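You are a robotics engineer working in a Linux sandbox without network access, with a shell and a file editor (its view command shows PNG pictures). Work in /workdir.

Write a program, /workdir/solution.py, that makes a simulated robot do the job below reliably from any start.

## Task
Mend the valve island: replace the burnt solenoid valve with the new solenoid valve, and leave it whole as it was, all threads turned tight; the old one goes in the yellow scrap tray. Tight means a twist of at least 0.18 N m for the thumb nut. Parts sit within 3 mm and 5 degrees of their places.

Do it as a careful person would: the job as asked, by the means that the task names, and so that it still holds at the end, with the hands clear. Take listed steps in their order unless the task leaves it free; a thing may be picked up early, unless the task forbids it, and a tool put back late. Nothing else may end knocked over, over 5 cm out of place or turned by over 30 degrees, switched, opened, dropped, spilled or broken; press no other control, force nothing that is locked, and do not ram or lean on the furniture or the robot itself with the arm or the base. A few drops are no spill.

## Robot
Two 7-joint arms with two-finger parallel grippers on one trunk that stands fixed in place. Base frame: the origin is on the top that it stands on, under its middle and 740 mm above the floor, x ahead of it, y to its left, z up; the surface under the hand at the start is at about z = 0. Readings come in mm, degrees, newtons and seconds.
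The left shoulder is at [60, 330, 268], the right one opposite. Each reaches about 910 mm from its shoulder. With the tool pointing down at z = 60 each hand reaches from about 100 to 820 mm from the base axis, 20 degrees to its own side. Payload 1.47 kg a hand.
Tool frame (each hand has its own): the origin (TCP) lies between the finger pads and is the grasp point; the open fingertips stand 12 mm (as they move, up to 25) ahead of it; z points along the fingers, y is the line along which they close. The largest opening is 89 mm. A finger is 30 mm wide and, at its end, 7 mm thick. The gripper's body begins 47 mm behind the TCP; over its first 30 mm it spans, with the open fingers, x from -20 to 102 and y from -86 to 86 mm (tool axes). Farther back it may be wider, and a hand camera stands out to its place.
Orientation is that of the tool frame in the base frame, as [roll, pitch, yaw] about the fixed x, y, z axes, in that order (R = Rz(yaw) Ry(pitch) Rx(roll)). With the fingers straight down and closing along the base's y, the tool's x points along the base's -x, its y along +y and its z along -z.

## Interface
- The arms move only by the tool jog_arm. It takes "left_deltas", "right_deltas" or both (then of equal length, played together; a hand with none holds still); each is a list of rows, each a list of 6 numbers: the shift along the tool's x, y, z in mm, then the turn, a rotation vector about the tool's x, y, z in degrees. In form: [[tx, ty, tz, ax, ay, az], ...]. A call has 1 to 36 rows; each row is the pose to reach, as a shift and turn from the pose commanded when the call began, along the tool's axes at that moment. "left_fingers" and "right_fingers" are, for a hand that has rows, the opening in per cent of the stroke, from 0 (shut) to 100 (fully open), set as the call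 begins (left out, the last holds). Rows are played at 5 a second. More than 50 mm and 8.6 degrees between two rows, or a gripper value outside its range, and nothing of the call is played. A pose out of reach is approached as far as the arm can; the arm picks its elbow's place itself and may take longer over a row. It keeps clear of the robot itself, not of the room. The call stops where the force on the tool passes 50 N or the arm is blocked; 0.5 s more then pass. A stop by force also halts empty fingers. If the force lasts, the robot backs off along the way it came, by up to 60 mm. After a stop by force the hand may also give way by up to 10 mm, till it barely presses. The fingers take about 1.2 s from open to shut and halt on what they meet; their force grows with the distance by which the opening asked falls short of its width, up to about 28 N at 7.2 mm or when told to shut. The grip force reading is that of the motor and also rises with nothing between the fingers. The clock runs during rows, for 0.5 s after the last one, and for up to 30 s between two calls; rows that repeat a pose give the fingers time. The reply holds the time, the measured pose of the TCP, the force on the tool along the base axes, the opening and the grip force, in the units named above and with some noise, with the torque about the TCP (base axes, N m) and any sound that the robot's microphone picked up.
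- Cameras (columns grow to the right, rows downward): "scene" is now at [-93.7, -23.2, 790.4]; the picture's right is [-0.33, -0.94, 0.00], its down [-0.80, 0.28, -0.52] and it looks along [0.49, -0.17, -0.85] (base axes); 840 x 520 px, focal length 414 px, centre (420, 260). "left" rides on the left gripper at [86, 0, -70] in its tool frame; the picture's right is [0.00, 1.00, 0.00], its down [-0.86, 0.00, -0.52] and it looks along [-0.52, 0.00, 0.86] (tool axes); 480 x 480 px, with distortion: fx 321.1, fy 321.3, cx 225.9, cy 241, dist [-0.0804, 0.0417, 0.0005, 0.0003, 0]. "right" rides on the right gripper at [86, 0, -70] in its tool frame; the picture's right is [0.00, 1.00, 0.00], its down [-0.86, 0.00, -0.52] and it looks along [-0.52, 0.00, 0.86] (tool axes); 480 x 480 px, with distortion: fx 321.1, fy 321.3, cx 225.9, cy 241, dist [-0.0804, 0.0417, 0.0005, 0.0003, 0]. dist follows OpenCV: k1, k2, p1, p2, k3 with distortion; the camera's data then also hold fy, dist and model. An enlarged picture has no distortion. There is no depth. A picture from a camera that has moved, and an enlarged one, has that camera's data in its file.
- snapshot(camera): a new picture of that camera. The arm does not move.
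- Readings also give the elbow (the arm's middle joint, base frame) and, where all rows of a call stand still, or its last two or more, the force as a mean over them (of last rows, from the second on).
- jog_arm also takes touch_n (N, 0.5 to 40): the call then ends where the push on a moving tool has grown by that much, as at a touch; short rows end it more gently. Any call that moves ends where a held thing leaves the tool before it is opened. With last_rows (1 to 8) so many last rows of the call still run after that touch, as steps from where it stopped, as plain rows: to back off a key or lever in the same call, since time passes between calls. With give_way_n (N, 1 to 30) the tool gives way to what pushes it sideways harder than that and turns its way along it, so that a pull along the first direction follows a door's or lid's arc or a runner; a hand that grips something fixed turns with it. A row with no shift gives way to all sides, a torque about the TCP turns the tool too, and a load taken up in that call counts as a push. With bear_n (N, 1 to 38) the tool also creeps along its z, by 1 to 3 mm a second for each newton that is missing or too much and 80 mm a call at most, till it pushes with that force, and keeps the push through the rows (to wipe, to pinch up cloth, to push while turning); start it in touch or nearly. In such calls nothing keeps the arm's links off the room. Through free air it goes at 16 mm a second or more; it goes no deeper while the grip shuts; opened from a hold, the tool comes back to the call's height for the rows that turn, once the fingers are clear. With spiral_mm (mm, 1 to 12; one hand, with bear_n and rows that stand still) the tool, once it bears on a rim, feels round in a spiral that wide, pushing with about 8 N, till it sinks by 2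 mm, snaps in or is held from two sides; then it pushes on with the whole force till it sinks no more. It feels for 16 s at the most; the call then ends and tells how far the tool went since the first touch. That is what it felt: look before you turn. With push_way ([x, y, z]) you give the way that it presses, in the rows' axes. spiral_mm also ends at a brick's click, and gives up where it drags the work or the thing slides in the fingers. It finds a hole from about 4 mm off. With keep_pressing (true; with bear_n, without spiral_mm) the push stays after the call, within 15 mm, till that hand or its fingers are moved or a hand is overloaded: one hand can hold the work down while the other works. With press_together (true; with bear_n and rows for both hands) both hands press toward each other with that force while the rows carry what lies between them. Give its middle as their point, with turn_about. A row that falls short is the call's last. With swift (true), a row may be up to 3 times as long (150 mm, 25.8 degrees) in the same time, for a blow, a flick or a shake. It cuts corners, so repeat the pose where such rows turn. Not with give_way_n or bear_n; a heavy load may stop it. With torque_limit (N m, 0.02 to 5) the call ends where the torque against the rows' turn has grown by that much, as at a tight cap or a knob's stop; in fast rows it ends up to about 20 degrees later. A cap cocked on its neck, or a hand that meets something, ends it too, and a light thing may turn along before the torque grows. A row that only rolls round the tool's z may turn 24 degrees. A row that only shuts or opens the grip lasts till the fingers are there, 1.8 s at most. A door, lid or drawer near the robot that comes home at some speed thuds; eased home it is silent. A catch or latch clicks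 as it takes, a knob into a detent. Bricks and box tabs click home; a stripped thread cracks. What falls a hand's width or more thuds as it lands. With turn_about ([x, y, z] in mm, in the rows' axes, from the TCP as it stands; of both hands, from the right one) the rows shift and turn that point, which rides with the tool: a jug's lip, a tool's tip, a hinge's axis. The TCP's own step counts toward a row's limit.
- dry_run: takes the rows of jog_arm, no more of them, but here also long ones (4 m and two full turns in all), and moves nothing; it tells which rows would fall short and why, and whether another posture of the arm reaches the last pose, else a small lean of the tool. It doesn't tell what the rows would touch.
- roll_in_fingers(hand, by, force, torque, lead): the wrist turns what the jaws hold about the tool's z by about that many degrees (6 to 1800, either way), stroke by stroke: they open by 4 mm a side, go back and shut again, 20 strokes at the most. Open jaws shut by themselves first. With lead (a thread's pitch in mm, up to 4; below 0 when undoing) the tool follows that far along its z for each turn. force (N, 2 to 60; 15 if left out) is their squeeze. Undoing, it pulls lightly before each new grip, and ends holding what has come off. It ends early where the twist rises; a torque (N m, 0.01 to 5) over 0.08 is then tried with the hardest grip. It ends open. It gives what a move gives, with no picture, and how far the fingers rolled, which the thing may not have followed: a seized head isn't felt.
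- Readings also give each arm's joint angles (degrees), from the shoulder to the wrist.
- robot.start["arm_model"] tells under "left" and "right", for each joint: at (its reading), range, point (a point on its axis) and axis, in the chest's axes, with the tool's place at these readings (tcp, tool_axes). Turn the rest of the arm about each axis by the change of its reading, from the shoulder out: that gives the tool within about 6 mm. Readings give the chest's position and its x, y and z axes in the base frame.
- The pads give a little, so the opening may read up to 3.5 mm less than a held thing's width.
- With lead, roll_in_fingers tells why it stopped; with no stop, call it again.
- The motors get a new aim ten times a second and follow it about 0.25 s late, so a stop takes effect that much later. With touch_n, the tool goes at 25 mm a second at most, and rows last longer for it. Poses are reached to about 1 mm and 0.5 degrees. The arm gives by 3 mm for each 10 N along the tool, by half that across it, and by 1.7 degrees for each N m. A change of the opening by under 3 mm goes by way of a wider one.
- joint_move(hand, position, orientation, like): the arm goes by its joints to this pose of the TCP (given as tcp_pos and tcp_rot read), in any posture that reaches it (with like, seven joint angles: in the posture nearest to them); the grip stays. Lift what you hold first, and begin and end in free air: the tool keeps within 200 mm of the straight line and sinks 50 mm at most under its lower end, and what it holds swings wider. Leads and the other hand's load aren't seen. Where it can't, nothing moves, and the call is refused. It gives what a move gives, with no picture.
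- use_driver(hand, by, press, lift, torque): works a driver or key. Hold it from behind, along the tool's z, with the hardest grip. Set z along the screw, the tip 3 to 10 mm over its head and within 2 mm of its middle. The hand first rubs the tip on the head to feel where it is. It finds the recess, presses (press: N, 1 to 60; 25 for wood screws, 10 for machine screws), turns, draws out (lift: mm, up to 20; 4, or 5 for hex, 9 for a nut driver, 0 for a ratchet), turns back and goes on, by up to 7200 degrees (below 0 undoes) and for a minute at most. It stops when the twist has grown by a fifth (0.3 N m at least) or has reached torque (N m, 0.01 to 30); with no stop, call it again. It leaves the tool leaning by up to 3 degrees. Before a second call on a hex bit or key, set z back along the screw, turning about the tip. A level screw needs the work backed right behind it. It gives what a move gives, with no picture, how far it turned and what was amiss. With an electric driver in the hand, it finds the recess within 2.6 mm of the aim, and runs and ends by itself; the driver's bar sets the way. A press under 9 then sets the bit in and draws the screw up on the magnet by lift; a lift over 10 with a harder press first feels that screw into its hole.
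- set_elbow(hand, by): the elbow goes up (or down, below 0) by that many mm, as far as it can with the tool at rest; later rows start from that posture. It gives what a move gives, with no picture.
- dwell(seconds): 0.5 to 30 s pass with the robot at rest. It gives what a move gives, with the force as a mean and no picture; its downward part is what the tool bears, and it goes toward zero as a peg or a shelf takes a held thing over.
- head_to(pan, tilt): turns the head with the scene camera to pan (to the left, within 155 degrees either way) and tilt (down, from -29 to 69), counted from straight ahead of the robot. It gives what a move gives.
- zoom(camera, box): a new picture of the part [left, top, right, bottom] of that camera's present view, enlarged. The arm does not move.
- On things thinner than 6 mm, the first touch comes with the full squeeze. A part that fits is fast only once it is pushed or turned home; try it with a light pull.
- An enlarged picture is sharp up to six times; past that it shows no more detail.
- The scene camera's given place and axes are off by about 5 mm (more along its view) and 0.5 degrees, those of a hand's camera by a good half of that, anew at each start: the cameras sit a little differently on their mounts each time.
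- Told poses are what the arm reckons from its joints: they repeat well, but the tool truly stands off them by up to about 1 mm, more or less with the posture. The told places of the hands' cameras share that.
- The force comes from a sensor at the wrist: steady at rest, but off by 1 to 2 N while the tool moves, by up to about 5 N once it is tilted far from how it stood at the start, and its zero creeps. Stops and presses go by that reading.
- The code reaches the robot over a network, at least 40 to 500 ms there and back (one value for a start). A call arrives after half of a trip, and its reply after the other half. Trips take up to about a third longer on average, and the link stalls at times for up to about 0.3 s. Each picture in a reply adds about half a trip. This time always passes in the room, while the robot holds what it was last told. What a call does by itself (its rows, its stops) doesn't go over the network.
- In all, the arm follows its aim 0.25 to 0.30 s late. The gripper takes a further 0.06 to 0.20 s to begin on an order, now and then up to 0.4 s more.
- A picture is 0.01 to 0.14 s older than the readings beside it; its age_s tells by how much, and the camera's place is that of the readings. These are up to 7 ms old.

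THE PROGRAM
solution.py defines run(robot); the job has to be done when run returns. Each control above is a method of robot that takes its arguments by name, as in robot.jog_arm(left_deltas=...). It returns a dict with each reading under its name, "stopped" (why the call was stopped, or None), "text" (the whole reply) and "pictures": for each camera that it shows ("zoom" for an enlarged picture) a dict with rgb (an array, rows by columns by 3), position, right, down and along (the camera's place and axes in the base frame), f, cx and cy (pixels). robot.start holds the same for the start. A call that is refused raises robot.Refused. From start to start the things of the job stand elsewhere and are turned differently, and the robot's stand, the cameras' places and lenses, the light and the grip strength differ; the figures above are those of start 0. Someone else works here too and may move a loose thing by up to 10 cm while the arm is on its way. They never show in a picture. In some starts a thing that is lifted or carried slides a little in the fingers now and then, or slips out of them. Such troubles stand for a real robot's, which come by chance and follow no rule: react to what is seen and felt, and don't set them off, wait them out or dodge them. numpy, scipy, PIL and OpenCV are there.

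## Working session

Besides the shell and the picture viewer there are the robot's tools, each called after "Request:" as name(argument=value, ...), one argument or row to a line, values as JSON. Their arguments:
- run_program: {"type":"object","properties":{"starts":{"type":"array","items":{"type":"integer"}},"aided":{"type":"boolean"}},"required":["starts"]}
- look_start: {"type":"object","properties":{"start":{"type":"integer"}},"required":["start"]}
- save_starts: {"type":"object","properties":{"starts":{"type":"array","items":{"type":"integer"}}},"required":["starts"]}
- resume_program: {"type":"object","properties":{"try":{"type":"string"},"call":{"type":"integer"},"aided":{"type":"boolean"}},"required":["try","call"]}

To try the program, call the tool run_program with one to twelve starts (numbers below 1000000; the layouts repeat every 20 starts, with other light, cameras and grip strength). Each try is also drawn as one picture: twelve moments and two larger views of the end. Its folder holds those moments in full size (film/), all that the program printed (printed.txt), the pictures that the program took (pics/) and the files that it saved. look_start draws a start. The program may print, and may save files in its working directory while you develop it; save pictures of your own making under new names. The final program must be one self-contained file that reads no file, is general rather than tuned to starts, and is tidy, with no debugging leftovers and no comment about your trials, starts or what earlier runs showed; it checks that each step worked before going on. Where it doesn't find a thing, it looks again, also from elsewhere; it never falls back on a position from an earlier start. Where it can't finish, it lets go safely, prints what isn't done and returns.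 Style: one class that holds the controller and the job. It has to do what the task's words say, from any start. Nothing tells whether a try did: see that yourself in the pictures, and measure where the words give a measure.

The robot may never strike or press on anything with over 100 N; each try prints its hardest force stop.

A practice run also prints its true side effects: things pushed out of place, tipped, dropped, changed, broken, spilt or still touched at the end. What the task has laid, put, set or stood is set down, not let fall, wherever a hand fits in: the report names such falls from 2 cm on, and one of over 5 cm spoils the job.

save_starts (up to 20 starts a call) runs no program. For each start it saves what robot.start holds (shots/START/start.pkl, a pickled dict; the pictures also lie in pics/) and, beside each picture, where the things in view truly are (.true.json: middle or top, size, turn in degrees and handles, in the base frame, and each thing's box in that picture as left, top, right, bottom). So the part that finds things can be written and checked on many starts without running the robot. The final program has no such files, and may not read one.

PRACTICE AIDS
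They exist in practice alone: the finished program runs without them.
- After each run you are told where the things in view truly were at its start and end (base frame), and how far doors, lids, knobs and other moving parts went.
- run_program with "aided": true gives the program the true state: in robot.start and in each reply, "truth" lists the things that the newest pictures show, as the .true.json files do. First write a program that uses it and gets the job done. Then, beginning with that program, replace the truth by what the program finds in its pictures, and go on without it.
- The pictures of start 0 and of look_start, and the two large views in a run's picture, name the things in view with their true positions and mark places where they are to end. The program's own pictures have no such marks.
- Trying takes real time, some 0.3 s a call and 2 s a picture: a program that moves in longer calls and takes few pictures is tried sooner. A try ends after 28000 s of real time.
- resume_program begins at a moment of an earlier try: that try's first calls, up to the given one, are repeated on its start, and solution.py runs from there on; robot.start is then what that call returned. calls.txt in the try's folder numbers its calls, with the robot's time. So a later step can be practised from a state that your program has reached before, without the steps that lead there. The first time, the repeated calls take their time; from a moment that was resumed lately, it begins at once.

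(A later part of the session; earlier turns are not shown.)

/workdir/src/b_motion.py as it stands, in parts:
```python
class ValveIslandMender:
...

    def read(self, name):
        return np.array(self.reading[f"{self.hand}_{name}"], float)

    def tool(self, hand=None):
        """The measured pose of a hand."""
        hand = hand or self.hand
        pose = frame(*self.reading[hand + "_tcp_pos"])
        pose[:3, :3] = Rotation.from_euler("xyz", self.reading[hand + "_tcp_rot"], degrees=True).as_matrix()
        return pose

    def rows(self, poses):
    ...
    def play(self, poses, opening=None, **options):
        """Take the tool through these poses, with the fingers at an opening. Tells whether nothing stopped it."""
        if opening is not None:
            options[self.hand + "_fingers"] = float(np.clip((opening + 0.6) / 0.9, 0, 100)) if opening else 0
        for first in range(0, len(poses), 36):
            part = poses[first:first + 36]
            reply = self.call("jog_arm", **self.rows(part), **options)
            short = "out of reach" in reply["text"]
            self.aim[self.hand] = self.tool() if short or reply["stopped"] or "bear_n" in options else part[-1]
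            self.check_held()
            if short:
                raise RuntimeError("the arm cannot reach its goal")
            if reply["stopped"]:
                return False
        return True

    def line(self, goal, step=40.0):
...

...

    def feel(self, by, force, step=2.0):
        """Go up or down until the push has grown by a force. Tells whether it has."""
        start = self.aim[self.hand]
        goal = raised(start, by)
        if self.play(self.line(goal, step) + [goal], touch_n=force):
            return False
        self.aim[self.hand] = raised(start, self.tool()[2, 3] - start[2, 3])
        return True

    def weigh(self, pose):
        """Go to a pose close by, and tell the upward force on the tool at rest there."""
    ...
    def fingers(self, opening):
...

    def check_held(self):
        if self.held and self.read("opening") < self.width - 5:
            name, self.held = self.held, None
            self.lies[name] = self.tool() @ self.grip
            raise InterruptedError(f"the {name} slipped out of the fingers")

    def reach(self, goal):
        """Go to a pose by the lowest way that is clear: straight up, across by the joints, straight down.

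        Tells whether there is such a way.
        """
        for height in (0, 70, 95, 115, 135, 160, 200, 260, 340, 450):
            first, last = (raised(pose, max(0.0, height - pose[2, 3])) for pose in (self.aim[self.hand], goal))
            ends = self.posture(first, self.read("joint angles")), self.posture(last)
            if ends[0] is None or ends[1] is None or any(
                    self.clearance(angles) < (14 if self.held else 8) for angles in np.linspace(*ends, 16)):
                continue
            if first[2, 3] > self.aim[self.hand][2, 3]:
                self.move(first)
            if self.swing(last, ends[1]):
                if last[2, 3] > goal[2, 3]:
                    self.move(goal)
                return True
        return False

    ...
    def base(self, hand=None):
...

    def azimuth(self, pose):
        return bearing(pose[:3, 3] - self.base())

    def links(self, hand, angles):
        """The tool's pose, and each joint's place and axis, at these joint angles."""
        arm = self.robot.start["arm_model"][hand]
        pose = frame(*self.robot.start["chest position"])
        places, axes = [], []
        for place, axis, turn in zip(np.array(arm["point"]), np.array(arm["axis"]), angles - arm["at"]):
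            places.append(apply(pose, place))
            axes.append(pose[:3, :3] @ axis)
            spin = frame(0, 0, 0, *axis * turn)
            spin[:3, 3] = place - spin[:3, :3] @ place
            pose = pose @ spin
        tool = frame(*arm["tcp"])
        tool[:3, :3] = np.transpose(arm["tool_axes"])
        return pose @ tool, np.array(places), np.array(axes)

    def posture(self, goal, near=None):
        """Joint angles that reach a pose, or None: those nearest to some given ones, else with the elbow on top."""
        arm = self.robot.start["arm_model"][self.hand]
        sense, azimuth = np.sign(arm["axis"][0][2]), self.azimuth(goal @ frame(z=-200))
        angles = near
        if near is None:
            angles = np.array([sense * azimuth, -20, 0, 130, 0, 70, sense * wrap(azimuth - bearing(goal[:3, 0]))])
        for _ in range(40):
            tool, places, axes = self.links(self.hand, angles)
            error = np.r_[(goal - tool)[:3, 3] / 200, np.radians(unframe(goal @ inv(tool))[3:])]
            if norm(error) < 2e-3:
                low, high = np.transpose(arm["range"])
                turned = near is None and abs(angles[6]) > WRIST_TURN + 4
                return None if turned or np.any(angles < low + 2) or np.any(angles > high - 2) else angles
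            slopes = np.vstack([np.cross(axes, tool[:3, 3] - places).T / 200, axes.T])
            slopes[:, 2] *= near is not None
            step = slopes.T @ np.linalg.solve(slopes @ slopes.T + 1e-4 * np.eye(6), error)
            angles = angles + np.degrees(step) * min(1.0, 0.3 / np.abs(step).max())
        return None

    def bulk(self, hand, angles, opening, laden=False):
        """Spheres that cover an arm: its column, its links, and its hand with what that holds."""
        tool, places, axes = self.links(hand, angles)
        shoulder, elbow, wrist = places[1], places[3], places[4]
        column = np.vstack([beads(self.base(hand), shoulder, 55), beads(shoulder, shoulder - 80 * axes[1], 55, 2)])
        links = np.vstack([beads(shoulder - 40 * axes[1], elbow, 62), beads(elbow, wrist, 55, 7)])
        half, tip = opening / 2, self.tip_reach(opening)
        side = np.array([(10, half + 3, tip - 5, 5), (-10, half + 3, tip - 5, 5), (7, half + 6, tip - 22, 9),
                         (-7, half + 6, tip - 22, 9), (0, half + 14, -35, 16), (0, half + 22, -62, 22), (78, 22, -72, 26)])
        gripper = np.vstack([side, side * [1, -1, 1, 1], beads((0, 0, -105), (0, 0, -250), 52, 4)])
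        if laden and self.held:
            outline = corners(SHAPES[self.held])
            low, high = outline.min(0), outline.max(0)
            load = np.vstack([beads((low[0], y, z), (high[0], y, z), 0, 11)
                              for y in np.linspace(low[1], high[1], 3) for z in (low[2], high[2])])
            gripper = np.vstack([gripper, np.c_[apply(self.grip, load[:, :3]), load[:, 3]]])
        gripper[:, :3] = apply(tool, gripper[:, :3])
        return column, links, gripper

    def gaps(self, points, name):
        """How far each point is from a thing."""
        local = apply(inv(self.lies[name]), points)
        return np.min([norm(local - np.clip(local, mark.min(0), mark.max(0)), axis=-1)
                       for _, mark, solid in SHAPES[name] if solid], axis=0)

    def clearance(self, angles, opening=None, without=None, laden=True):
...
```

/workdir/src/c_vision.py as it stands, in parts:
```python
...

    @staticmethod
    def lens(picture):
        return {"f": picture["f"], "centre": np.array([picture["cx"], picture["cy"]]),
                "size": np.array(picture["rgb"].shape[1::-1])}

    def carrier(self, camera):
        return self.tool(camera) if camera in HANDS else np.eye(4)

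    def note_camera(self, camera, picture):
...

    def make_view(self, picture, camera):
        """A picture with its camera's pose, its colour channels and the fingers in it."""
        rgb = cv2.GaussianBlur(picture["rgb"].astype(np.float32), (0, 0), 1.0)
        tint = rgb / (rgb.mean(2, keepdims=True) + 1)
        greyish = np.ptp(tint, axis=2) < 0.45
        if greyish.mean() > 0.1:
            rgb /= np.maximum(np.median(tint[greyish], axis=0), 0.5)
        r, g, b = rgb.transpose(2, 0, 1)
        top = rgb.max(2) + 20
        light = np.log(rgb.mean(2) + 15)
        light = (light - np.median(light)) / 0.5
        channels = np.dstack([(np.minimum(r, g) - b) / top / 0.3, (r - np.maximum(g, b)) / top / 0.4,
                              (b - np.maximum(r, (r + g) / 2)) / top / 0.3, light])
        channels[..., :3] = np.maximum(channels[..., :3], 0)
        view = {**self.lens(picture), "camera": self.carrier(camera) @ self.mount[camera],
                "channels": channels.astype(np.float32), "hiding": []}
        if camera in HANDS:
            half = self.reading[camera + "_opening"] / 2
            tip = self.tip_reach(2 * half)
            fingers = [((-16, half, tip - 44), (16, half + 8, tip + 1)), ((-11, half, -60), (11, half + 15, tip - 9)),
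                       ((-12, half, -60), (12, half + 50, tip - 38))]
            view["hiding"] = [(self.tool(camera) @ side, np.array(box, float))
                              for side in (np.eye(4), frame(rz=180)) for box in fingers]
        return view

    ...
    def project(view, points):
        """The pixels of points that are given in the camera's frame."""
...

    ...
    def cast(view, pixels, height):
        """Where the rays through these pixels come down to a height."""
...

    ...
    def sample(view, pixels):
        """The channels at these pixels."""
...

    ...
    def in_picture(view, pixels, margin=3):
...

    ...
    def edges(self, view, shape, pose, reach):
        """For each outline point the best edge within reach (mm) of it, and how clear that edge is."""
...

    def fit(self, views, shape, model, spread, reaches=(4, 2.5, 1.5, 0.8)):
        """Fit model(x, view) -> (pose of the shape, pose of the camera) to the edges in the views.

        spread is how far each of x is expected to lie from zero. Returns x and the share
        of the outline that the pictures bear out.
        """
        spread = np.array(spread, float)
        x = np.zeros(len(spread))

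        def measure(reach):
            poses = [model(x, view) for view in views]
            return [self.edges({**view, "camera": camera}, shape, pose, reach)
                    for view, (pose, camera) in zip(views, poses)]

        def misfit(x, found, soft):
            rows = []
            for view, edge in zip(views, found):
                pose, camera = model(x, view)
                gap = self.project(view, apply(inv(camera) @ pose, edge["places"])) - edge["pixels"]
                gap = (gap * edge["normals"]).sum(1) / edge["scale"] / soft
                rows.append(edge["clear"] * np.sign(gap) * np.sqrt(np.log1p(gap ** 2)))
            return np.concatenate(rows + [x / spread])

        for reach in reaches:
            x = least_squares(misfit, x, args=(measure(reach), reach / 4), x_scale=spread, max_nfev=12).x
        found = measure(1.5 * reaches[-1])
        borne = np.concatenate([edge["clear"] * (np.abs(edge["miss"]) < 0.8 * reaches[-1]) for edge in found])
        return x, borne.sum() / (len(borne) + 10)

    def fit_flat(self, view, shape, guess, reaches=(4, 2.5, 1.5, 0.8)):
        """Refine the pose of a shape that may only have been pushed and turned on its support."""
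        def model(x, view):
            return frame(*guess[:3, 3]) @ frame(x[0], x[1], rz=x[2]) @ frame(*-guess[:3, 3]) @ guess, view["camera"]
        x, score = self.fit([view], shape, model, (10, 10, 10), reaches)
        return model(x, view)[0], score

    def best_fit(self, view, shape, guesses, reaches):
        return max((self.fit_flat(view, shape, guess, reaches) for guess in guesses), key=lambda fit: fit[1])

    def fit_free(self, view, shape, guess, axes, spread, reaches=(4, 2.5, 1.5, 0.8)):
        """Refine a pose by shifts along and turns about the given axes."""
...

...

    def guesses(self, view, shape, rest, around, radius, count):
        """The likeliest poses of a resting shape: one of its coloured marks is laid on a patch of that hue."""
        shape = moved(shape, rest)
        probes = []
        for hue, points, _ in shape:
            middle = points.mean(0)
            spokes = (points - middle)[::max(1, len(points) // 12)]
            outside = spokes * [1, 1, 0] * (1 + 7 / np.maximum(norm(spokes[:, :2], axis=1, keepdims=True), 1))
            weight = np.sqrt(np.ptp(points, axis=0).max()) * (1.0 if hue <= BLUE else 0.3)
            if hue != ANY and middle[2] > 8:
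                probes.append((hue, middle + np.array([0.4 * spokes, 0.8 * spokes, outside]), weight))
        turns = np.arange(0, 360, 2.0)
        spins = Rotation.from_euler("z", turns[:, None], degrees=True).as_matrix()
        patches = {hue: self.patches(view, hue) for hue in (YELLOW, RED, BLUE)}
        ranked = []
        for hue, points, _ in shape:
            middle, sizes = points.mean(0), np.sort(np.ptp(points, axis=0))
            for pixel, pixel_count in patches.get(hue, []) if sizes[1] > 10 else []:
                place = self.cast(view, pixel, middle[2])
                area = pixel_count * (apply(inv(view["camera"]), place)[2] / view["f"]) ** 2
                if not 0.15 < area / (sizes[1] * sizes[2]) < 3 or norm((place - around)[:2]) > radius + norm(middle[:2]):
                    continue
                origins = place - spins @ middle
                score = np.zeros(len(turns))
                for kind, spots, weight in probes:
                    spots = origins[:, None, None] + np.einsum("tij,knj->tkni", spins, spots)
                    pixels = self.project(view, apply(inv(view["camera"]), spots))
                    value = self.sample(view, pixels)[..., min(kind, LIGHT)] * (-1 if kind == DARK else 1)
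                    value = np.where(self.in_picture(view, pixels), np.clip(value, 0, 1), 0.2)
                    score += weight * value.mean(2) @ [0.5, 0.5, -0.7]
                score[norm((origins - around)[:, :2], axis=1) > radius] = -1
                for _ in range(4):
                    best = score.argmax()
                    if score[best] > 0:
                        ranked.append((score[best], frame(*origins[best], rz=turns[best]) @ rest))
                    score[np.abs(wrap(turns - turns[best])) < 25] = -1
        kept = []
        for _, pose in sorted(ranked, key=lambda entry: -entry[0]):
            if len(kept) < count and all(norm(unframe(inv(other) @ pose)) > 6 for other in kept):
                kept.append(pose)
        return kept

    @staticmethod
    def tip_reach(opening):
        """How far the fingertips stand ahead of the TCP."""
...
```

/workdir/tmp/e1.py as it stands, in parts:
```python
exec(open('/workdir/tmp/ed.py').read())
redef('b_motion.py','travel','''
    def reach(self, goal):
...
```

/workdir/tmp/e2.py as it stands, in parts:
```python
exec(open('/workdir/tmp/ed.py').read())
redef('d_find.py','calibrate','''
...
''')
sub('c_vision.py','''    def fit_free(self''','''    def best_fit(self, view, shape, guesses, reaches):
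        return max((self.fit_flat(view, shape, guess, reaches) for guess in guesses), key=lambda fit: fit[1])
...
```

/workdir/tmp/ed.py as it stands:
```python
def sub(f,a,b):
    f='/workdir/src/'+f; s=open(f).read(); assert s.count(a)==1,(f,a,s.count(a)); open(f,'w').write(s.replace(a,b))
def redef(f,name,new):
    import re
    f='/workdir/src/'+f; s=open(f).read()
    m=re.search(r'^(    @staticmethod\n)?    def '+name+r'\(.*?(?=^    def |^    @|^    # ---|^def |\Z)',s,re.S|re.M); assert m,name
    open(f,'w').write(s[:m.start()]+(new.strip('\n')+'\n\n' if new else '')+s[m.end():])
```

View /workdir/tmp/a.png

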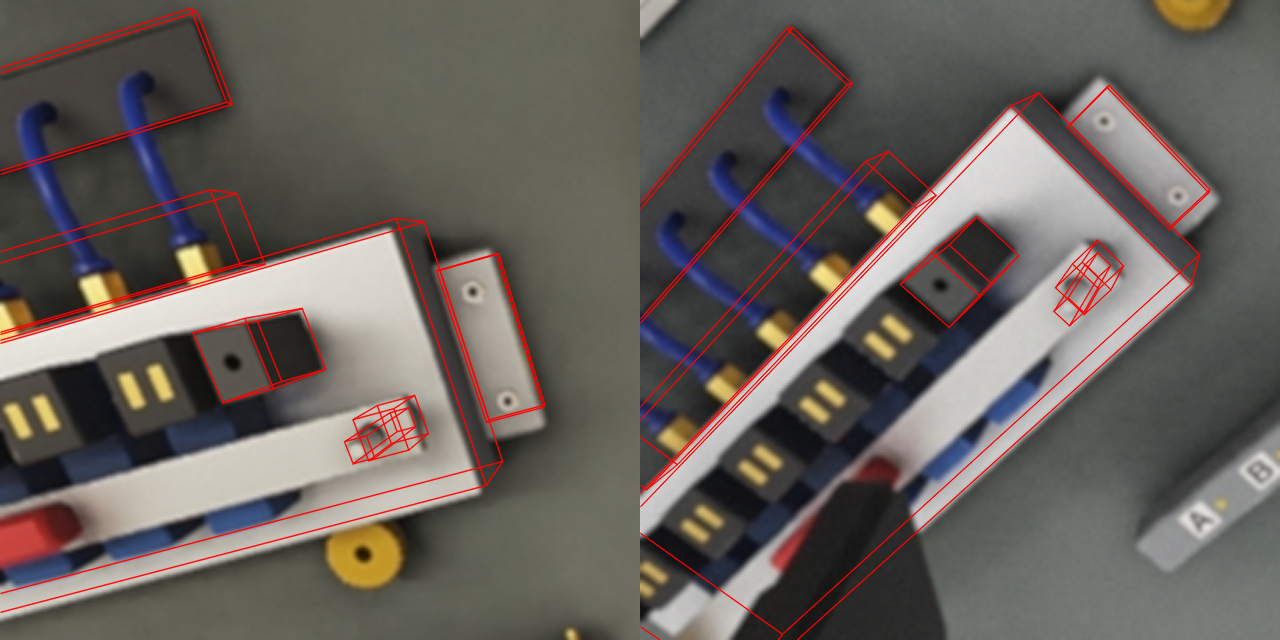

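```bash
cd /workdir && cp -r src tmp/src_v1 && cat > src/a_head.py <<'EOF'
"""Mend the valve island: swap the burnt solenoid valve for the new one.

Lengths are in mm, angles in degrees, and poses are 4 x 4 matrices in the base frame.
The island's frame lies on the table under the middle of the clamp bar, with x from
valve A to valve E and y toward the contact bridge. A part's frame lies under its foot.
"""
import heapq
import itertools

import cv2
import numpy as np
from scipy.optimize import least_squares
from scipy.spatial.transform import Rotation

inv = np.linalg.inv
norm = np.linalg.norm


def frame(x=0.0, y=0.0, z=0.0, rx=0.0, ry=0.0, rz=0.0):
    """The pose made of a shift and a rotation vector."""
    pose = np.eye(4)
    pose[:3, :3] = cv2.Rodrigues(np.radians([rx, ry, rz], dtype=float))[0]
    pose[:3, 3] = x, y, z
    return pose


def unframe(pose):
    return np.r_[pose[:3, 3], Rotation.from_matrix(pose[:3, :3]).as_rotvec(degrees=True)]


def apply(pose, points):
    return np.asarray(points, float) @ pose[:3, :3].T + pose[:3, 3]


def raised(pose, by):
    return frame(z=by) @ pose


def backed(tool, by):
    """A tool's pose drawn upward in the plane of its fingers."""
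    way = [0, 0, 1] - tool[:3, 1] * tool[2, 1]
    return frame(*by * way / norm(way)) @ tool


def tilt(pose):
    return np.degrees(np.arccos(np.clip(pose[2, 2], -1, 1)))


def wrap(angle):
    return (angle + 180.0) % 360.0 - 180.0


def bearing(vector):
    return np.degrees(np.arctan2(vector[1], vector[0]))


def block(low, high, bevel=0.0):
    """The corners of a box with bevelled edges."""
    low, high = np.array(low, float), np.array(high, float)
    signs = np.array(list(itertools.product((-1, 1), repeat=3)))
    halves = [(high - low) / 2 - bevel * (1 - axis) for axis in np.eye(3)]
    return np.unique(np.vstack([(low + high) / 2 + signs * half for half in halves]), axis=0)


def drum(x, y, *rings):
    """The points of upright circles, each given as (radius, height)."""
    turn = np.linspace(0, 2 * np.pi, 24, endpoint=False)
    return np.vstack([np.c_[x + r * np.cos(turn), y + r * np.sin(turn), 0 * turn + z] for r, z in rings])


def moved(shape, pose):
    return [(hue, apply(pose, points), solid) for hue, points, solid in shape]


def corners(shape):
    return np.vstack([points for _, points, _ in shape])


def landed(shape, pose):
    """A shape's pose let down onto the table."""
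    return raised(pose, -apply(pose, corners(shape))[:, 2].min())


def beads(start, end, radius, count=5):
    """A row of spheres, each as (x, y, z, radius)."""
    return np.c_[np.linspace(start, end, count), np.full(count, radius)]


def tip_reach(opening):
    """How far the fingertips stand ahead of the TCP."""
    return np.interp(opening, (0, 20, 40, 62, 89), (24.6, 25.2, 24.0, 20.4, 12.4))


def gripper(opening):
    """Spheres that cover a hand and its camera, in the tool's frame."""
    half, tip = opening / 2, tip_reach(opening)
    finger = np.array([(15, half, tip, 0), (15, half + 7, tip, 0), (10, half + 3, tip - 5, 5), (7, half + 6, tip - 22, 9)])
    side = np.vstack([finger, finger * [-1, 1, 1, 1], (0, half + 14, -35, 16), (0, half + 22, -62, 22), (78, 22, -72, 26)])
    return np.vstack([side, side * [1, -1, 1, 1], beads((0, 0, -105), (0, 0, -250), 52, 4)])


# A shape is a list of convex marks, its body first: (what sets it off from its surround, its points, is it solid).
YELLOW, RED, BLUE, LIGHT, DARK, ANY = range(6)
SLOTS = {"valve A": -64, "valve B": -32, "valve C": 0, "valve D": 32, "valve E": 64}
NUTS = ("nut at A", "nut at E")
VALVES = ("new valve", "burnt valve")
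LONG = ("bridge", "bar")


def valve_shape(body_hue, coil_hue):
    return [(body_hue, block((-10, -28, 9.5), (10, 28, 33), 1.5), True),
            (coil_hue, block((-10, 6, 33), (10, 28, 49), 1.5), True),
            (LIGHT, block((-5.6, 13, 49.2), (-2.4, 21, 49.2)), False),
            (LIGHT, block((2.4, 13, 49.2), (5.6, 21, 49.2)), False),
            (YELLOW, drum(0, -14, (4, 1), (4, 9), (3, 0)), True),
            (YELLOW, drum(0, 14, (3, 1), (3, 9), (2, 0)), True)]


NUT = [(YELLOW, drum(0, 0, (11.6, 4), (12.6, 5), (12.6, 14), (11.6, 15)), True),
       (DARK, drum(0, 0, (3.2, 15)), False),
       (ANY, drum(0, 0, (7, 0), (7, 4)), True),
       (DARK, drum(0, 0, (3.2, 0)), False)]
SHAPES = {
    "bridge": [(ANY, block((-96, -10, 10), (96, 10, 28), 2), True),
               (YELLOW, drum(-88, 0, (3, 1), (3, 10), (2, 0)), True),
               (YELLOW, drum(88, 0, (2, 1), (2, 10), (1.2, 0)), True)]
              + [(YELLOW, drum(x + 7, 0, (2, 28.2)), False) for x in SLOTS.values()]
              + [(LIGHT, block((x - 10, -6, 28), (x + 2, 6, 28)), False) for x in SLOTS.values()],
    "bar": [(ANY, block((-124, -8, 0), (124, 8, 6), 0.6), True),
            (RED, block((-25, -6, 6), (25, 6, 22), 2.5), True)]
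           + [(DARK, drum(x, 0, (3.5, 5.5)), False) for x in (-112, 112)],
    NUTS[0]: NUT,
    NUTS[1]: NUT,
    "new valve": valve_shape(BLUE, DARK),
    "burnt valve": valve_shape(RED, ANY),
    "tray": [(YELLOW, np.vstack([drum(x, y, (10, 30), (4, 0)) for x in (-58.5, 58.5) for y in (-68.5, 68.5)]), True)],
    "leaflet": [(LIGHT, block((-210, 0, 0), (210, 2, 310)), True)],
}
HOMES = {"bridge": frame(0, 29, 64), "bar": frame(0, 0, 58), NUTS[0]: frame(-112, 0, 64), NUTS[1]: frame(112, 0, 64),
         **{name: frame(x, 12, 25) for name, x in SLOTS.items()}}
SHAPES["island"] = (moved(SHAPES["bridge"], HOMES["bridge"]) + moved(SHAPES["bar"][1:2], HOMES["bar"])
                    + moved(NUT[:2], HOMES[NUTS[0]]) + moved(NUT[:2], HOMES[NUTS[1]]))
SHAPES["valve row"] = [mark for name in SLOTS for mark in moved(valve_shape(ANY, ANY)[:4], HOMES[name])]

# The boxes that a thing fills, each as its lowest and its highest corner.
SOLIDS = {name: np.array([(points.min(0), points.max(0)) for _, points, solid in shape if solid])
          for name, shape in SHAPES.items()}
SOLIDS.update(dict.fromkeys(SLOTS, SOLIDS["new valve"]))
SOLIDS["tray"] = np.array([((-69, -79, 0), (69, 79, 4)), ((-69, -79, 0), (-58, 79, 30)), ((58, -79, 0), (69, 79, 30)),
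                           ((-69, -79, 0), (69, -68, 30)), ((-69, 68, 0), (69, 79, 30))])
SOLIDS["manifold"] = np.array([((-130, -26, 0), (130, 54, 34)), ((-150, -16, 0), (150, 44, 6)), ((-72, 54, 0), (72, 120, 28)),
                               ((-95, 20, 34), (-81, 38, 74)), ((-116, -4, 34), (-108, 4, 78)),
                               ((81, 20, 34), (95, 38, 74)), ((108, -4, 34), (116, 4, 78))])
LEVELS = (0, 34, 60, 74)    # the heights on which a fallen part may come to rest

# For each part: the TCP's height over its foot in the grip, its width between the fingers,
# and how far over its seat it first meets the island.
GRIPS = {"bridge": (38.5, 20, 10), "bar": (33, 12, 20),
         **dict.fromkeys(NUTS, (28, 25, 14)), **dict.fromkeys(VALVES, (39.5, 56, 9))}

# The ways in which each part can lie on the table, upright first.
FACES = [frame(rx=rx, ry=ry) for rx, ry in ((0, 0), (90, 0), (-90, 0), (180, 0), (0, 90), (0, -90))]
RESTS = {name: [landed(SHAPES[name], face) for face in faces]
         for names, faces in ((LONG, FACES[:4]), (NUTS, FACES), (VALVES, FACES + [frame(rx=155)])) for name in names}

HANDS = ("left", "right")
OTHER = {"left": "right", "right": "left"}
DOWN = frame(rx=180)    # the tool pointing down, with its camera toward x
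WRIST_TURN = 140        # how far the last joint is turned either way
HOVER = 55              # how far over a grip the hand stands to look
TRAY_FLOOR = 4
TURNING_HEIGHT = 33     # of the TCP over a nut's seat while it turns the nut
PITCH = 1.0             # of the nuts' thread
THREAD = 5.7            # how far a nut rises before it is off its thread
TIGHT, FIRM = 0.25, 0.42    # the twists (N m) that a nut has to withstand, and that it is given at most
LIKELY = 0.45           # the share of a thing's outline that a picture has to show


class ValveIslandMender:
    """The controller and the job.

    A step that cannot be done raises RuntimeError. A part that gets away, and has to be looked for
    and taken anew, raises InterruptedError.
    """

    def __init__(self, robot):
        self.robot = robot
        self.reading = dict(robot.start)
        self.aim = {hand: self.tool(hand) for hand in HANDS}        # the commanded poses
        self.lenses, self.mount = {}, {}        # each camera's whole view, and its pose on what carries it
        for camera, picture in robot.start["pictures"].items():
            self.note_camera(camera, picture)
        self.hand = self.worker = HANDS[0]      # the hand now in use, and the one that works on the island
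        self.island = np.eye(4)
        self.lies = {}                          # the pose of each thing that is not in the hand
        self.homes = {}                         # the pose of each part in its seat
        self.held, self.width = None, 0.0
        self.grip = self.seems = np.eye(4)      # the held part's pose in the tool's frame, and how a picture showed it
        self.cells, self.bare = None, None      # a grid over the table, and where it was seen to be empty

EOF
cat > tmp/e3.py <<'EOF'
exec(open('/workdir/tmp/ed.py').read())
B='b_motion.py'
sub(B,'''    def read(self, name):
        return np.array(self.reading[f"{self.hand}_{name}"], float)''','''    def read(self, name, hand=None):
        return np.array(self.reading[f"{hand or self.hand}_{name}"], float)''')
redef(B,'tool','''
    def tool(self, hand=None):
        """The measured pose of a hand."""
        pose = frame(*self.read("tcp_pos", hand))
        pose[:3, :3] = Rotation.from_euler("xyz", self.read("tcp_rot", hand), degrees=True).as_matrix()
        return pose
''')
redef(B,'feel','''
    def feel(self, by, force, step=2.0):
        """Go up or down until the push has grown by a force. Tells whether it has."""
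        start = self.aim[self.hand]
        goal = backed(start, by)
        if self.play(self.line(goal, step) + [goal], touch_n=force):
            return False
        self.aim[self.hand] = backed(start, (self.tool() - start)[:3, 3] @ (goal - start)[:3, 3] / by)
        return True
''')
redef(B,'check_held','''
    def check_held(self):
        stop = str(self.reading.get("stopped"))
        if self.held and ("left the tool" in stop or self.read("opening") < max(self.width - 5, self.width / 2)):
            name, self.held = self.held, None
            self.lies[name] = self.tool() @ self.grip
            raise InterruptedError(f"The {name} slipped out of the fingers.")
''')
sub(B,'''            ends = self.posture(first, self.read("joint angles")), self.posture(last)
            if ends[0] is None or ends[1] is None or any(
                    self.clearance(angles) < (14 if self.held else 8) for angles in np.linspace(*ends, 16)):''','''            ends = self.posture(self.hand, first, self.read("joint angles")), self.posture(self.hand, last)
            if ends[0] is None or ends[1] is None or any(
                    self.clearance_in_passing(angles) < (12 if self.held else 6) for angles in np.linspace(*ends, 16)):''')
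sub(B,'''    def azimuth(self, pose):
        return bearing(pose[:3, 3] - self.base())''','''    def azimuth(self, pose, hand=None):
        return bearing(pose[:3, 3] - self.base(hand))''')
sub(B,'def posture(self, goal, near=None):','def posture(self, hand, goal, near=None):')
sub(B,'''        arm = self.robot.start["arm_model"][self.hand]
        sense, azimuth = np.sign(arm["axis"][0][2]), self.azimuth(goal @ frame(z=-200))''','''        arm = self.robot.start["arm_model"][hand]
        sense, azimuth = np.sign(arm["axis"][0][2]), self.azimuth(goal @ frame(z=-200), hand)''')
sub(B,'self.links(self.hand, angles)\n            error','self.links(hand, angles)\n            error')
redef(B,'bulk','''
    def bulk(self, hand, angles, spheres):
        """Spheres that cover an arm: its column, its links, and these ones that ride on the tool."""
        tool, places, axes = self.links(hand, angles)
        shoulder, elbow, wrist = places[1], places[3], places[4]
        column = np.vstack([beads(self.base(hand), shoulder, 55), beads(shoulder, shoulder - 80 * axes[1], 55, 2)])
        links = np.vstack([beads(shoulder - 40 * axes[1], elbow, 62), beads(elbow, wrist, 55, 7)])
        return column, links, np.c_[apply(tool, spheres[:, :3]), spheres[:, 3]]
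''')
redef(B,'gaps','''
    def gaps(self, points, name):
        """How far each point is from a thing."""
        local = apply(inv(self.lies[name]), points)[..., None, :]
        return norm(local - np.clip(local, SOLIDS[name][:, 0], SOLIDS[name][:, 1]), axis=-1).min(-1)
''')
redef(B,'clearance','''
    def clearance(self, hand, angles, spheres, without=None):
        """How near an arm with these spheres on its tool comes to the things or to the rest of the robot."""
        other = OTHER[hand]
        column, links, riders = self.bulk(hand, angles, spheres)
        robot = np.vstack([*self.bulk(other, self.read("joint angles", other), gripper(self.read("opening", other))),
                           beads((0, 0, 20), (0, 0, 110), 52, 3),
                           beads((0, 0, 120), self.mount["scene"][:3, 3], 22, 20)])
        arm = np.vstack([links, riders])
        gaps = [(norm(mine[:, None, :3] - theirs[:, :3], axis=2) - mine[:, 3:] - theirs[:, 3]).min()
                for mine, theirs in ((arm, robot), (riders, column))]
        return min(gaps + [(self.gaps(arm[:, :3], name) - arm[:, 3]).min() for name in self.lies if name != without])

    def clearance_in_passing(self, angles):
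        """The clearance of the arm in use with what it holds, also from the table."""
        spheres = gripper(self.read("opening"))
        if self.held:
            low, high = SOLIDS[self.held][:, 0].min(0), SOLIDS[self.held][:, 1].max(0)
            load = np.vstack([np.linspace((low[0], y, z), (high[0], y, z), 21)
                              for y in np.linspace(low[1], high[1], 3) for z in (low[2], high[2])])
            spheres = np.vstack([spheres, np.c_[apply(self.grip, load), np.zeros(len(load))]])
        return min(self.clearance(self.hand, angles, spheres), lowest(self.links(self.hand, angles)[0], spheres))
''')
redef(B,'room','''
    def room(self, pose):
        """The clearance of the arm in use with the tool passing a pose; far below zero if it cannot get there."""
        angles = self.posture(self.hand, pose)
        return -999.0 if angles is None else self.clearance_in_passing(angles)

    def room_to_grip(self, hand, pose, opening, name):
        """The clearance of an arm that has its open fingers round a part."""
        angles = self.posture(hand, pose)
        return -999.0 if angles is None else self.clearance(hand, angles, gripper(opening), name)
''')
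sub('a_head.py','''def tip_reach(''','''def lowest(pose, spheres):
    return (apply(pose, spheres[:, :3])[:, 2] - spheres[:, 3]).min()


def tip_reach(''')

C='c_vision.py'
redef(C,'tip_reach','')
sub(C,'''            half = self.reading[camera + "_opening"] / 2
            tip = self.tip_reach(2 * half)''','''            half = self.read("opening", camera) / 2
            tip = tip_reach(2 * half)''')
redef(C,'fit_flat','')
redef(C,'best_fit','')
redef(C,'fit_free','''
    def fit_pose(self, views, shape, guess, axes, spread, reaches):
        """Refine a pose by shifts along and turns about the given axes; one with no spread is left out."""
        free = np.flatnonzero(spread)

        def model(x, view):
            return axes @ frame(*x @ np.eye(6)[free]) @ inv(axes) @ guess, view["camera"]

        x, score = self.fit(views, shape, model, np.array(spread)[free], reaches)
        return model(x, views[0])[0], score

    def fit_flat(self, views, shape, guesses, reaches):
        """Refine poses of a shape that may only have been pushed and turned on its support. The best comes first."""
        fits = [self.fit_pose(views, shape, guess, frame(*guess[:3, 3]), (10, 10, 0, 0, 0, 10), reaches)
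                for guess in guesses]
        return sorted(fits, key=lambda fit: -fit[1])
''')
sub(C,'def fit(self, views, shape, model, spread, reaches=(4, 2.5, 1.5, 0.8)):','def fit(self, views, shape, model, spread, reaches):')
redef(C,'guesses','''
    def guesses(self, view, shape, rest, around, radius, count):
        """The likeliest poses of a resting shape: one of its coloured marks is laid on a patch of that hue."""
        marks = [(hue, apply(rest, points)) for hue, points, _ in shape if hue != ANY]
        probes = []
        for hue, points in marks:
            middle = points.mean(0)
            spokes = (points - middle)[::max(1, len(points) // 12)]
            outside = spokes * [1, 1, 0] * (1 + 7 / np.maximum(norm(spokes[:, :2], axis=1, keepdims=True), 1))
            weight = np.sqrt(np.ptp(points, axis=0).max()) * (1.0 if hue <= BLUE else 0.3)
            if middle[2] > 8:
                probes.append((hue, middle + np.array([0.4 * spokes, 0.8 * spokes, outside]), weight))
        anchors = [(hue, points.mean(0), np.prod(np.sort(np.ptp(points, axis=0))[1:])) for hue, points in marks
                   if hue <= BLUE and points.mean(0)[2] > 6]
        turns = np.arange(0, 360, 1.5)
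        spins = Rotation.from_euler("z", turns[:, None], degrees=True).as_matrix()
        ranked = []
        for hue, middle, size in anchors:
            for pixel, pixel_count in self.patches(view, hue) if size > max(size for *_, size in anchors) / 3 else []:
                place = self.cast(view, pixel, middle[2])
                area = pixel_count * (apply(inv(view["camera"]), place)[2] / view["f"]) ** 2
                if not 0.15 < area / size < 3 or norm((place - around)[:2]) > radius + norm(middle[:2]):
                    continue
                origins = place - spins @ middle
                score = np.zeros(len(turns))
                for kind, spots, weight in probes:
                    spots = origins[:, None, None] + np.einsum("tij,knj->tkni", spins, spots)
                    pixels = self.project(view, apply(inv(view["camera"]), spots))
                    value = self.sample(view, pixels)[..., min(kind, LIGHT)] * (-1 if kind == DARK else 1)
                    value = np.where(self.in_picture(view, pixels), np.clip(value, 0, 1), 0.2)
                    score += weight * value.mean(2) @ [0.5, 0.5, -0.7]
                score[norm((origins - around)[:, :2], axis=1) > radius] = -1
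                for _ in range(4):
                    best = score.argmax()
                    if score[best] > 0:
                        ranked.append((score[best], frame(*origins[best], rz=turns[best]) @ rest))
                    score[np.abs(wrap(turns - turns[best])) < 25] = -1
        kept = []
        for _, pose in sorted(ranked, key=lambda entry: -entry[0]):
            if len(kept) < count and all(norm(unframe(inv(other) @ pose)) > 6 for other in kept):
                kept.append(pose)
        return kept
''')
redef(C,'patches','''
    @staticmethod
    def patches(view, hue):
        """The patches of a hue, as (middle, number of pixels)."""
        _, _, stats, middles = cv2.connectedComponentsWithStats((view["channels"][..., hue] > 0.55).astype(np.uint8))
        return [(middle, count) for middle, count in zip(middles[1:], stats[1:, 4]) if count >= 6]
''')
EOF
python3 tmp/e3.py; grep -n "def " src/c_vision.py | tail -8; tail -c 300 src/c_vision.py
```

```text
130:    def fit(self, views, shape, model, spread, reaches):
139:        def measure(reach):
144:        def misfit(x, found, soft):
159:    def fit_pose(self, views, shape, guess, axes, spread, reaches):
163:        def model(x, view):
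169:    def fit_flat(self, views, shape, guesses, reaches):
176:    def patches(view, hue):
181:    def guesses(self, view, shape, rest, around, radius, count):
          score[np.abs(wrap(turns - turns[best])) < 25] = -1
        kept = []
        for _, pose in sorted(ranked, key=lambda entry: -entry[0]):
            if len(kept) < count and all(norm(unframe(inv(other) @ pose)) > 6 for other in kept):
                kept.append(pose)
        return kept
```

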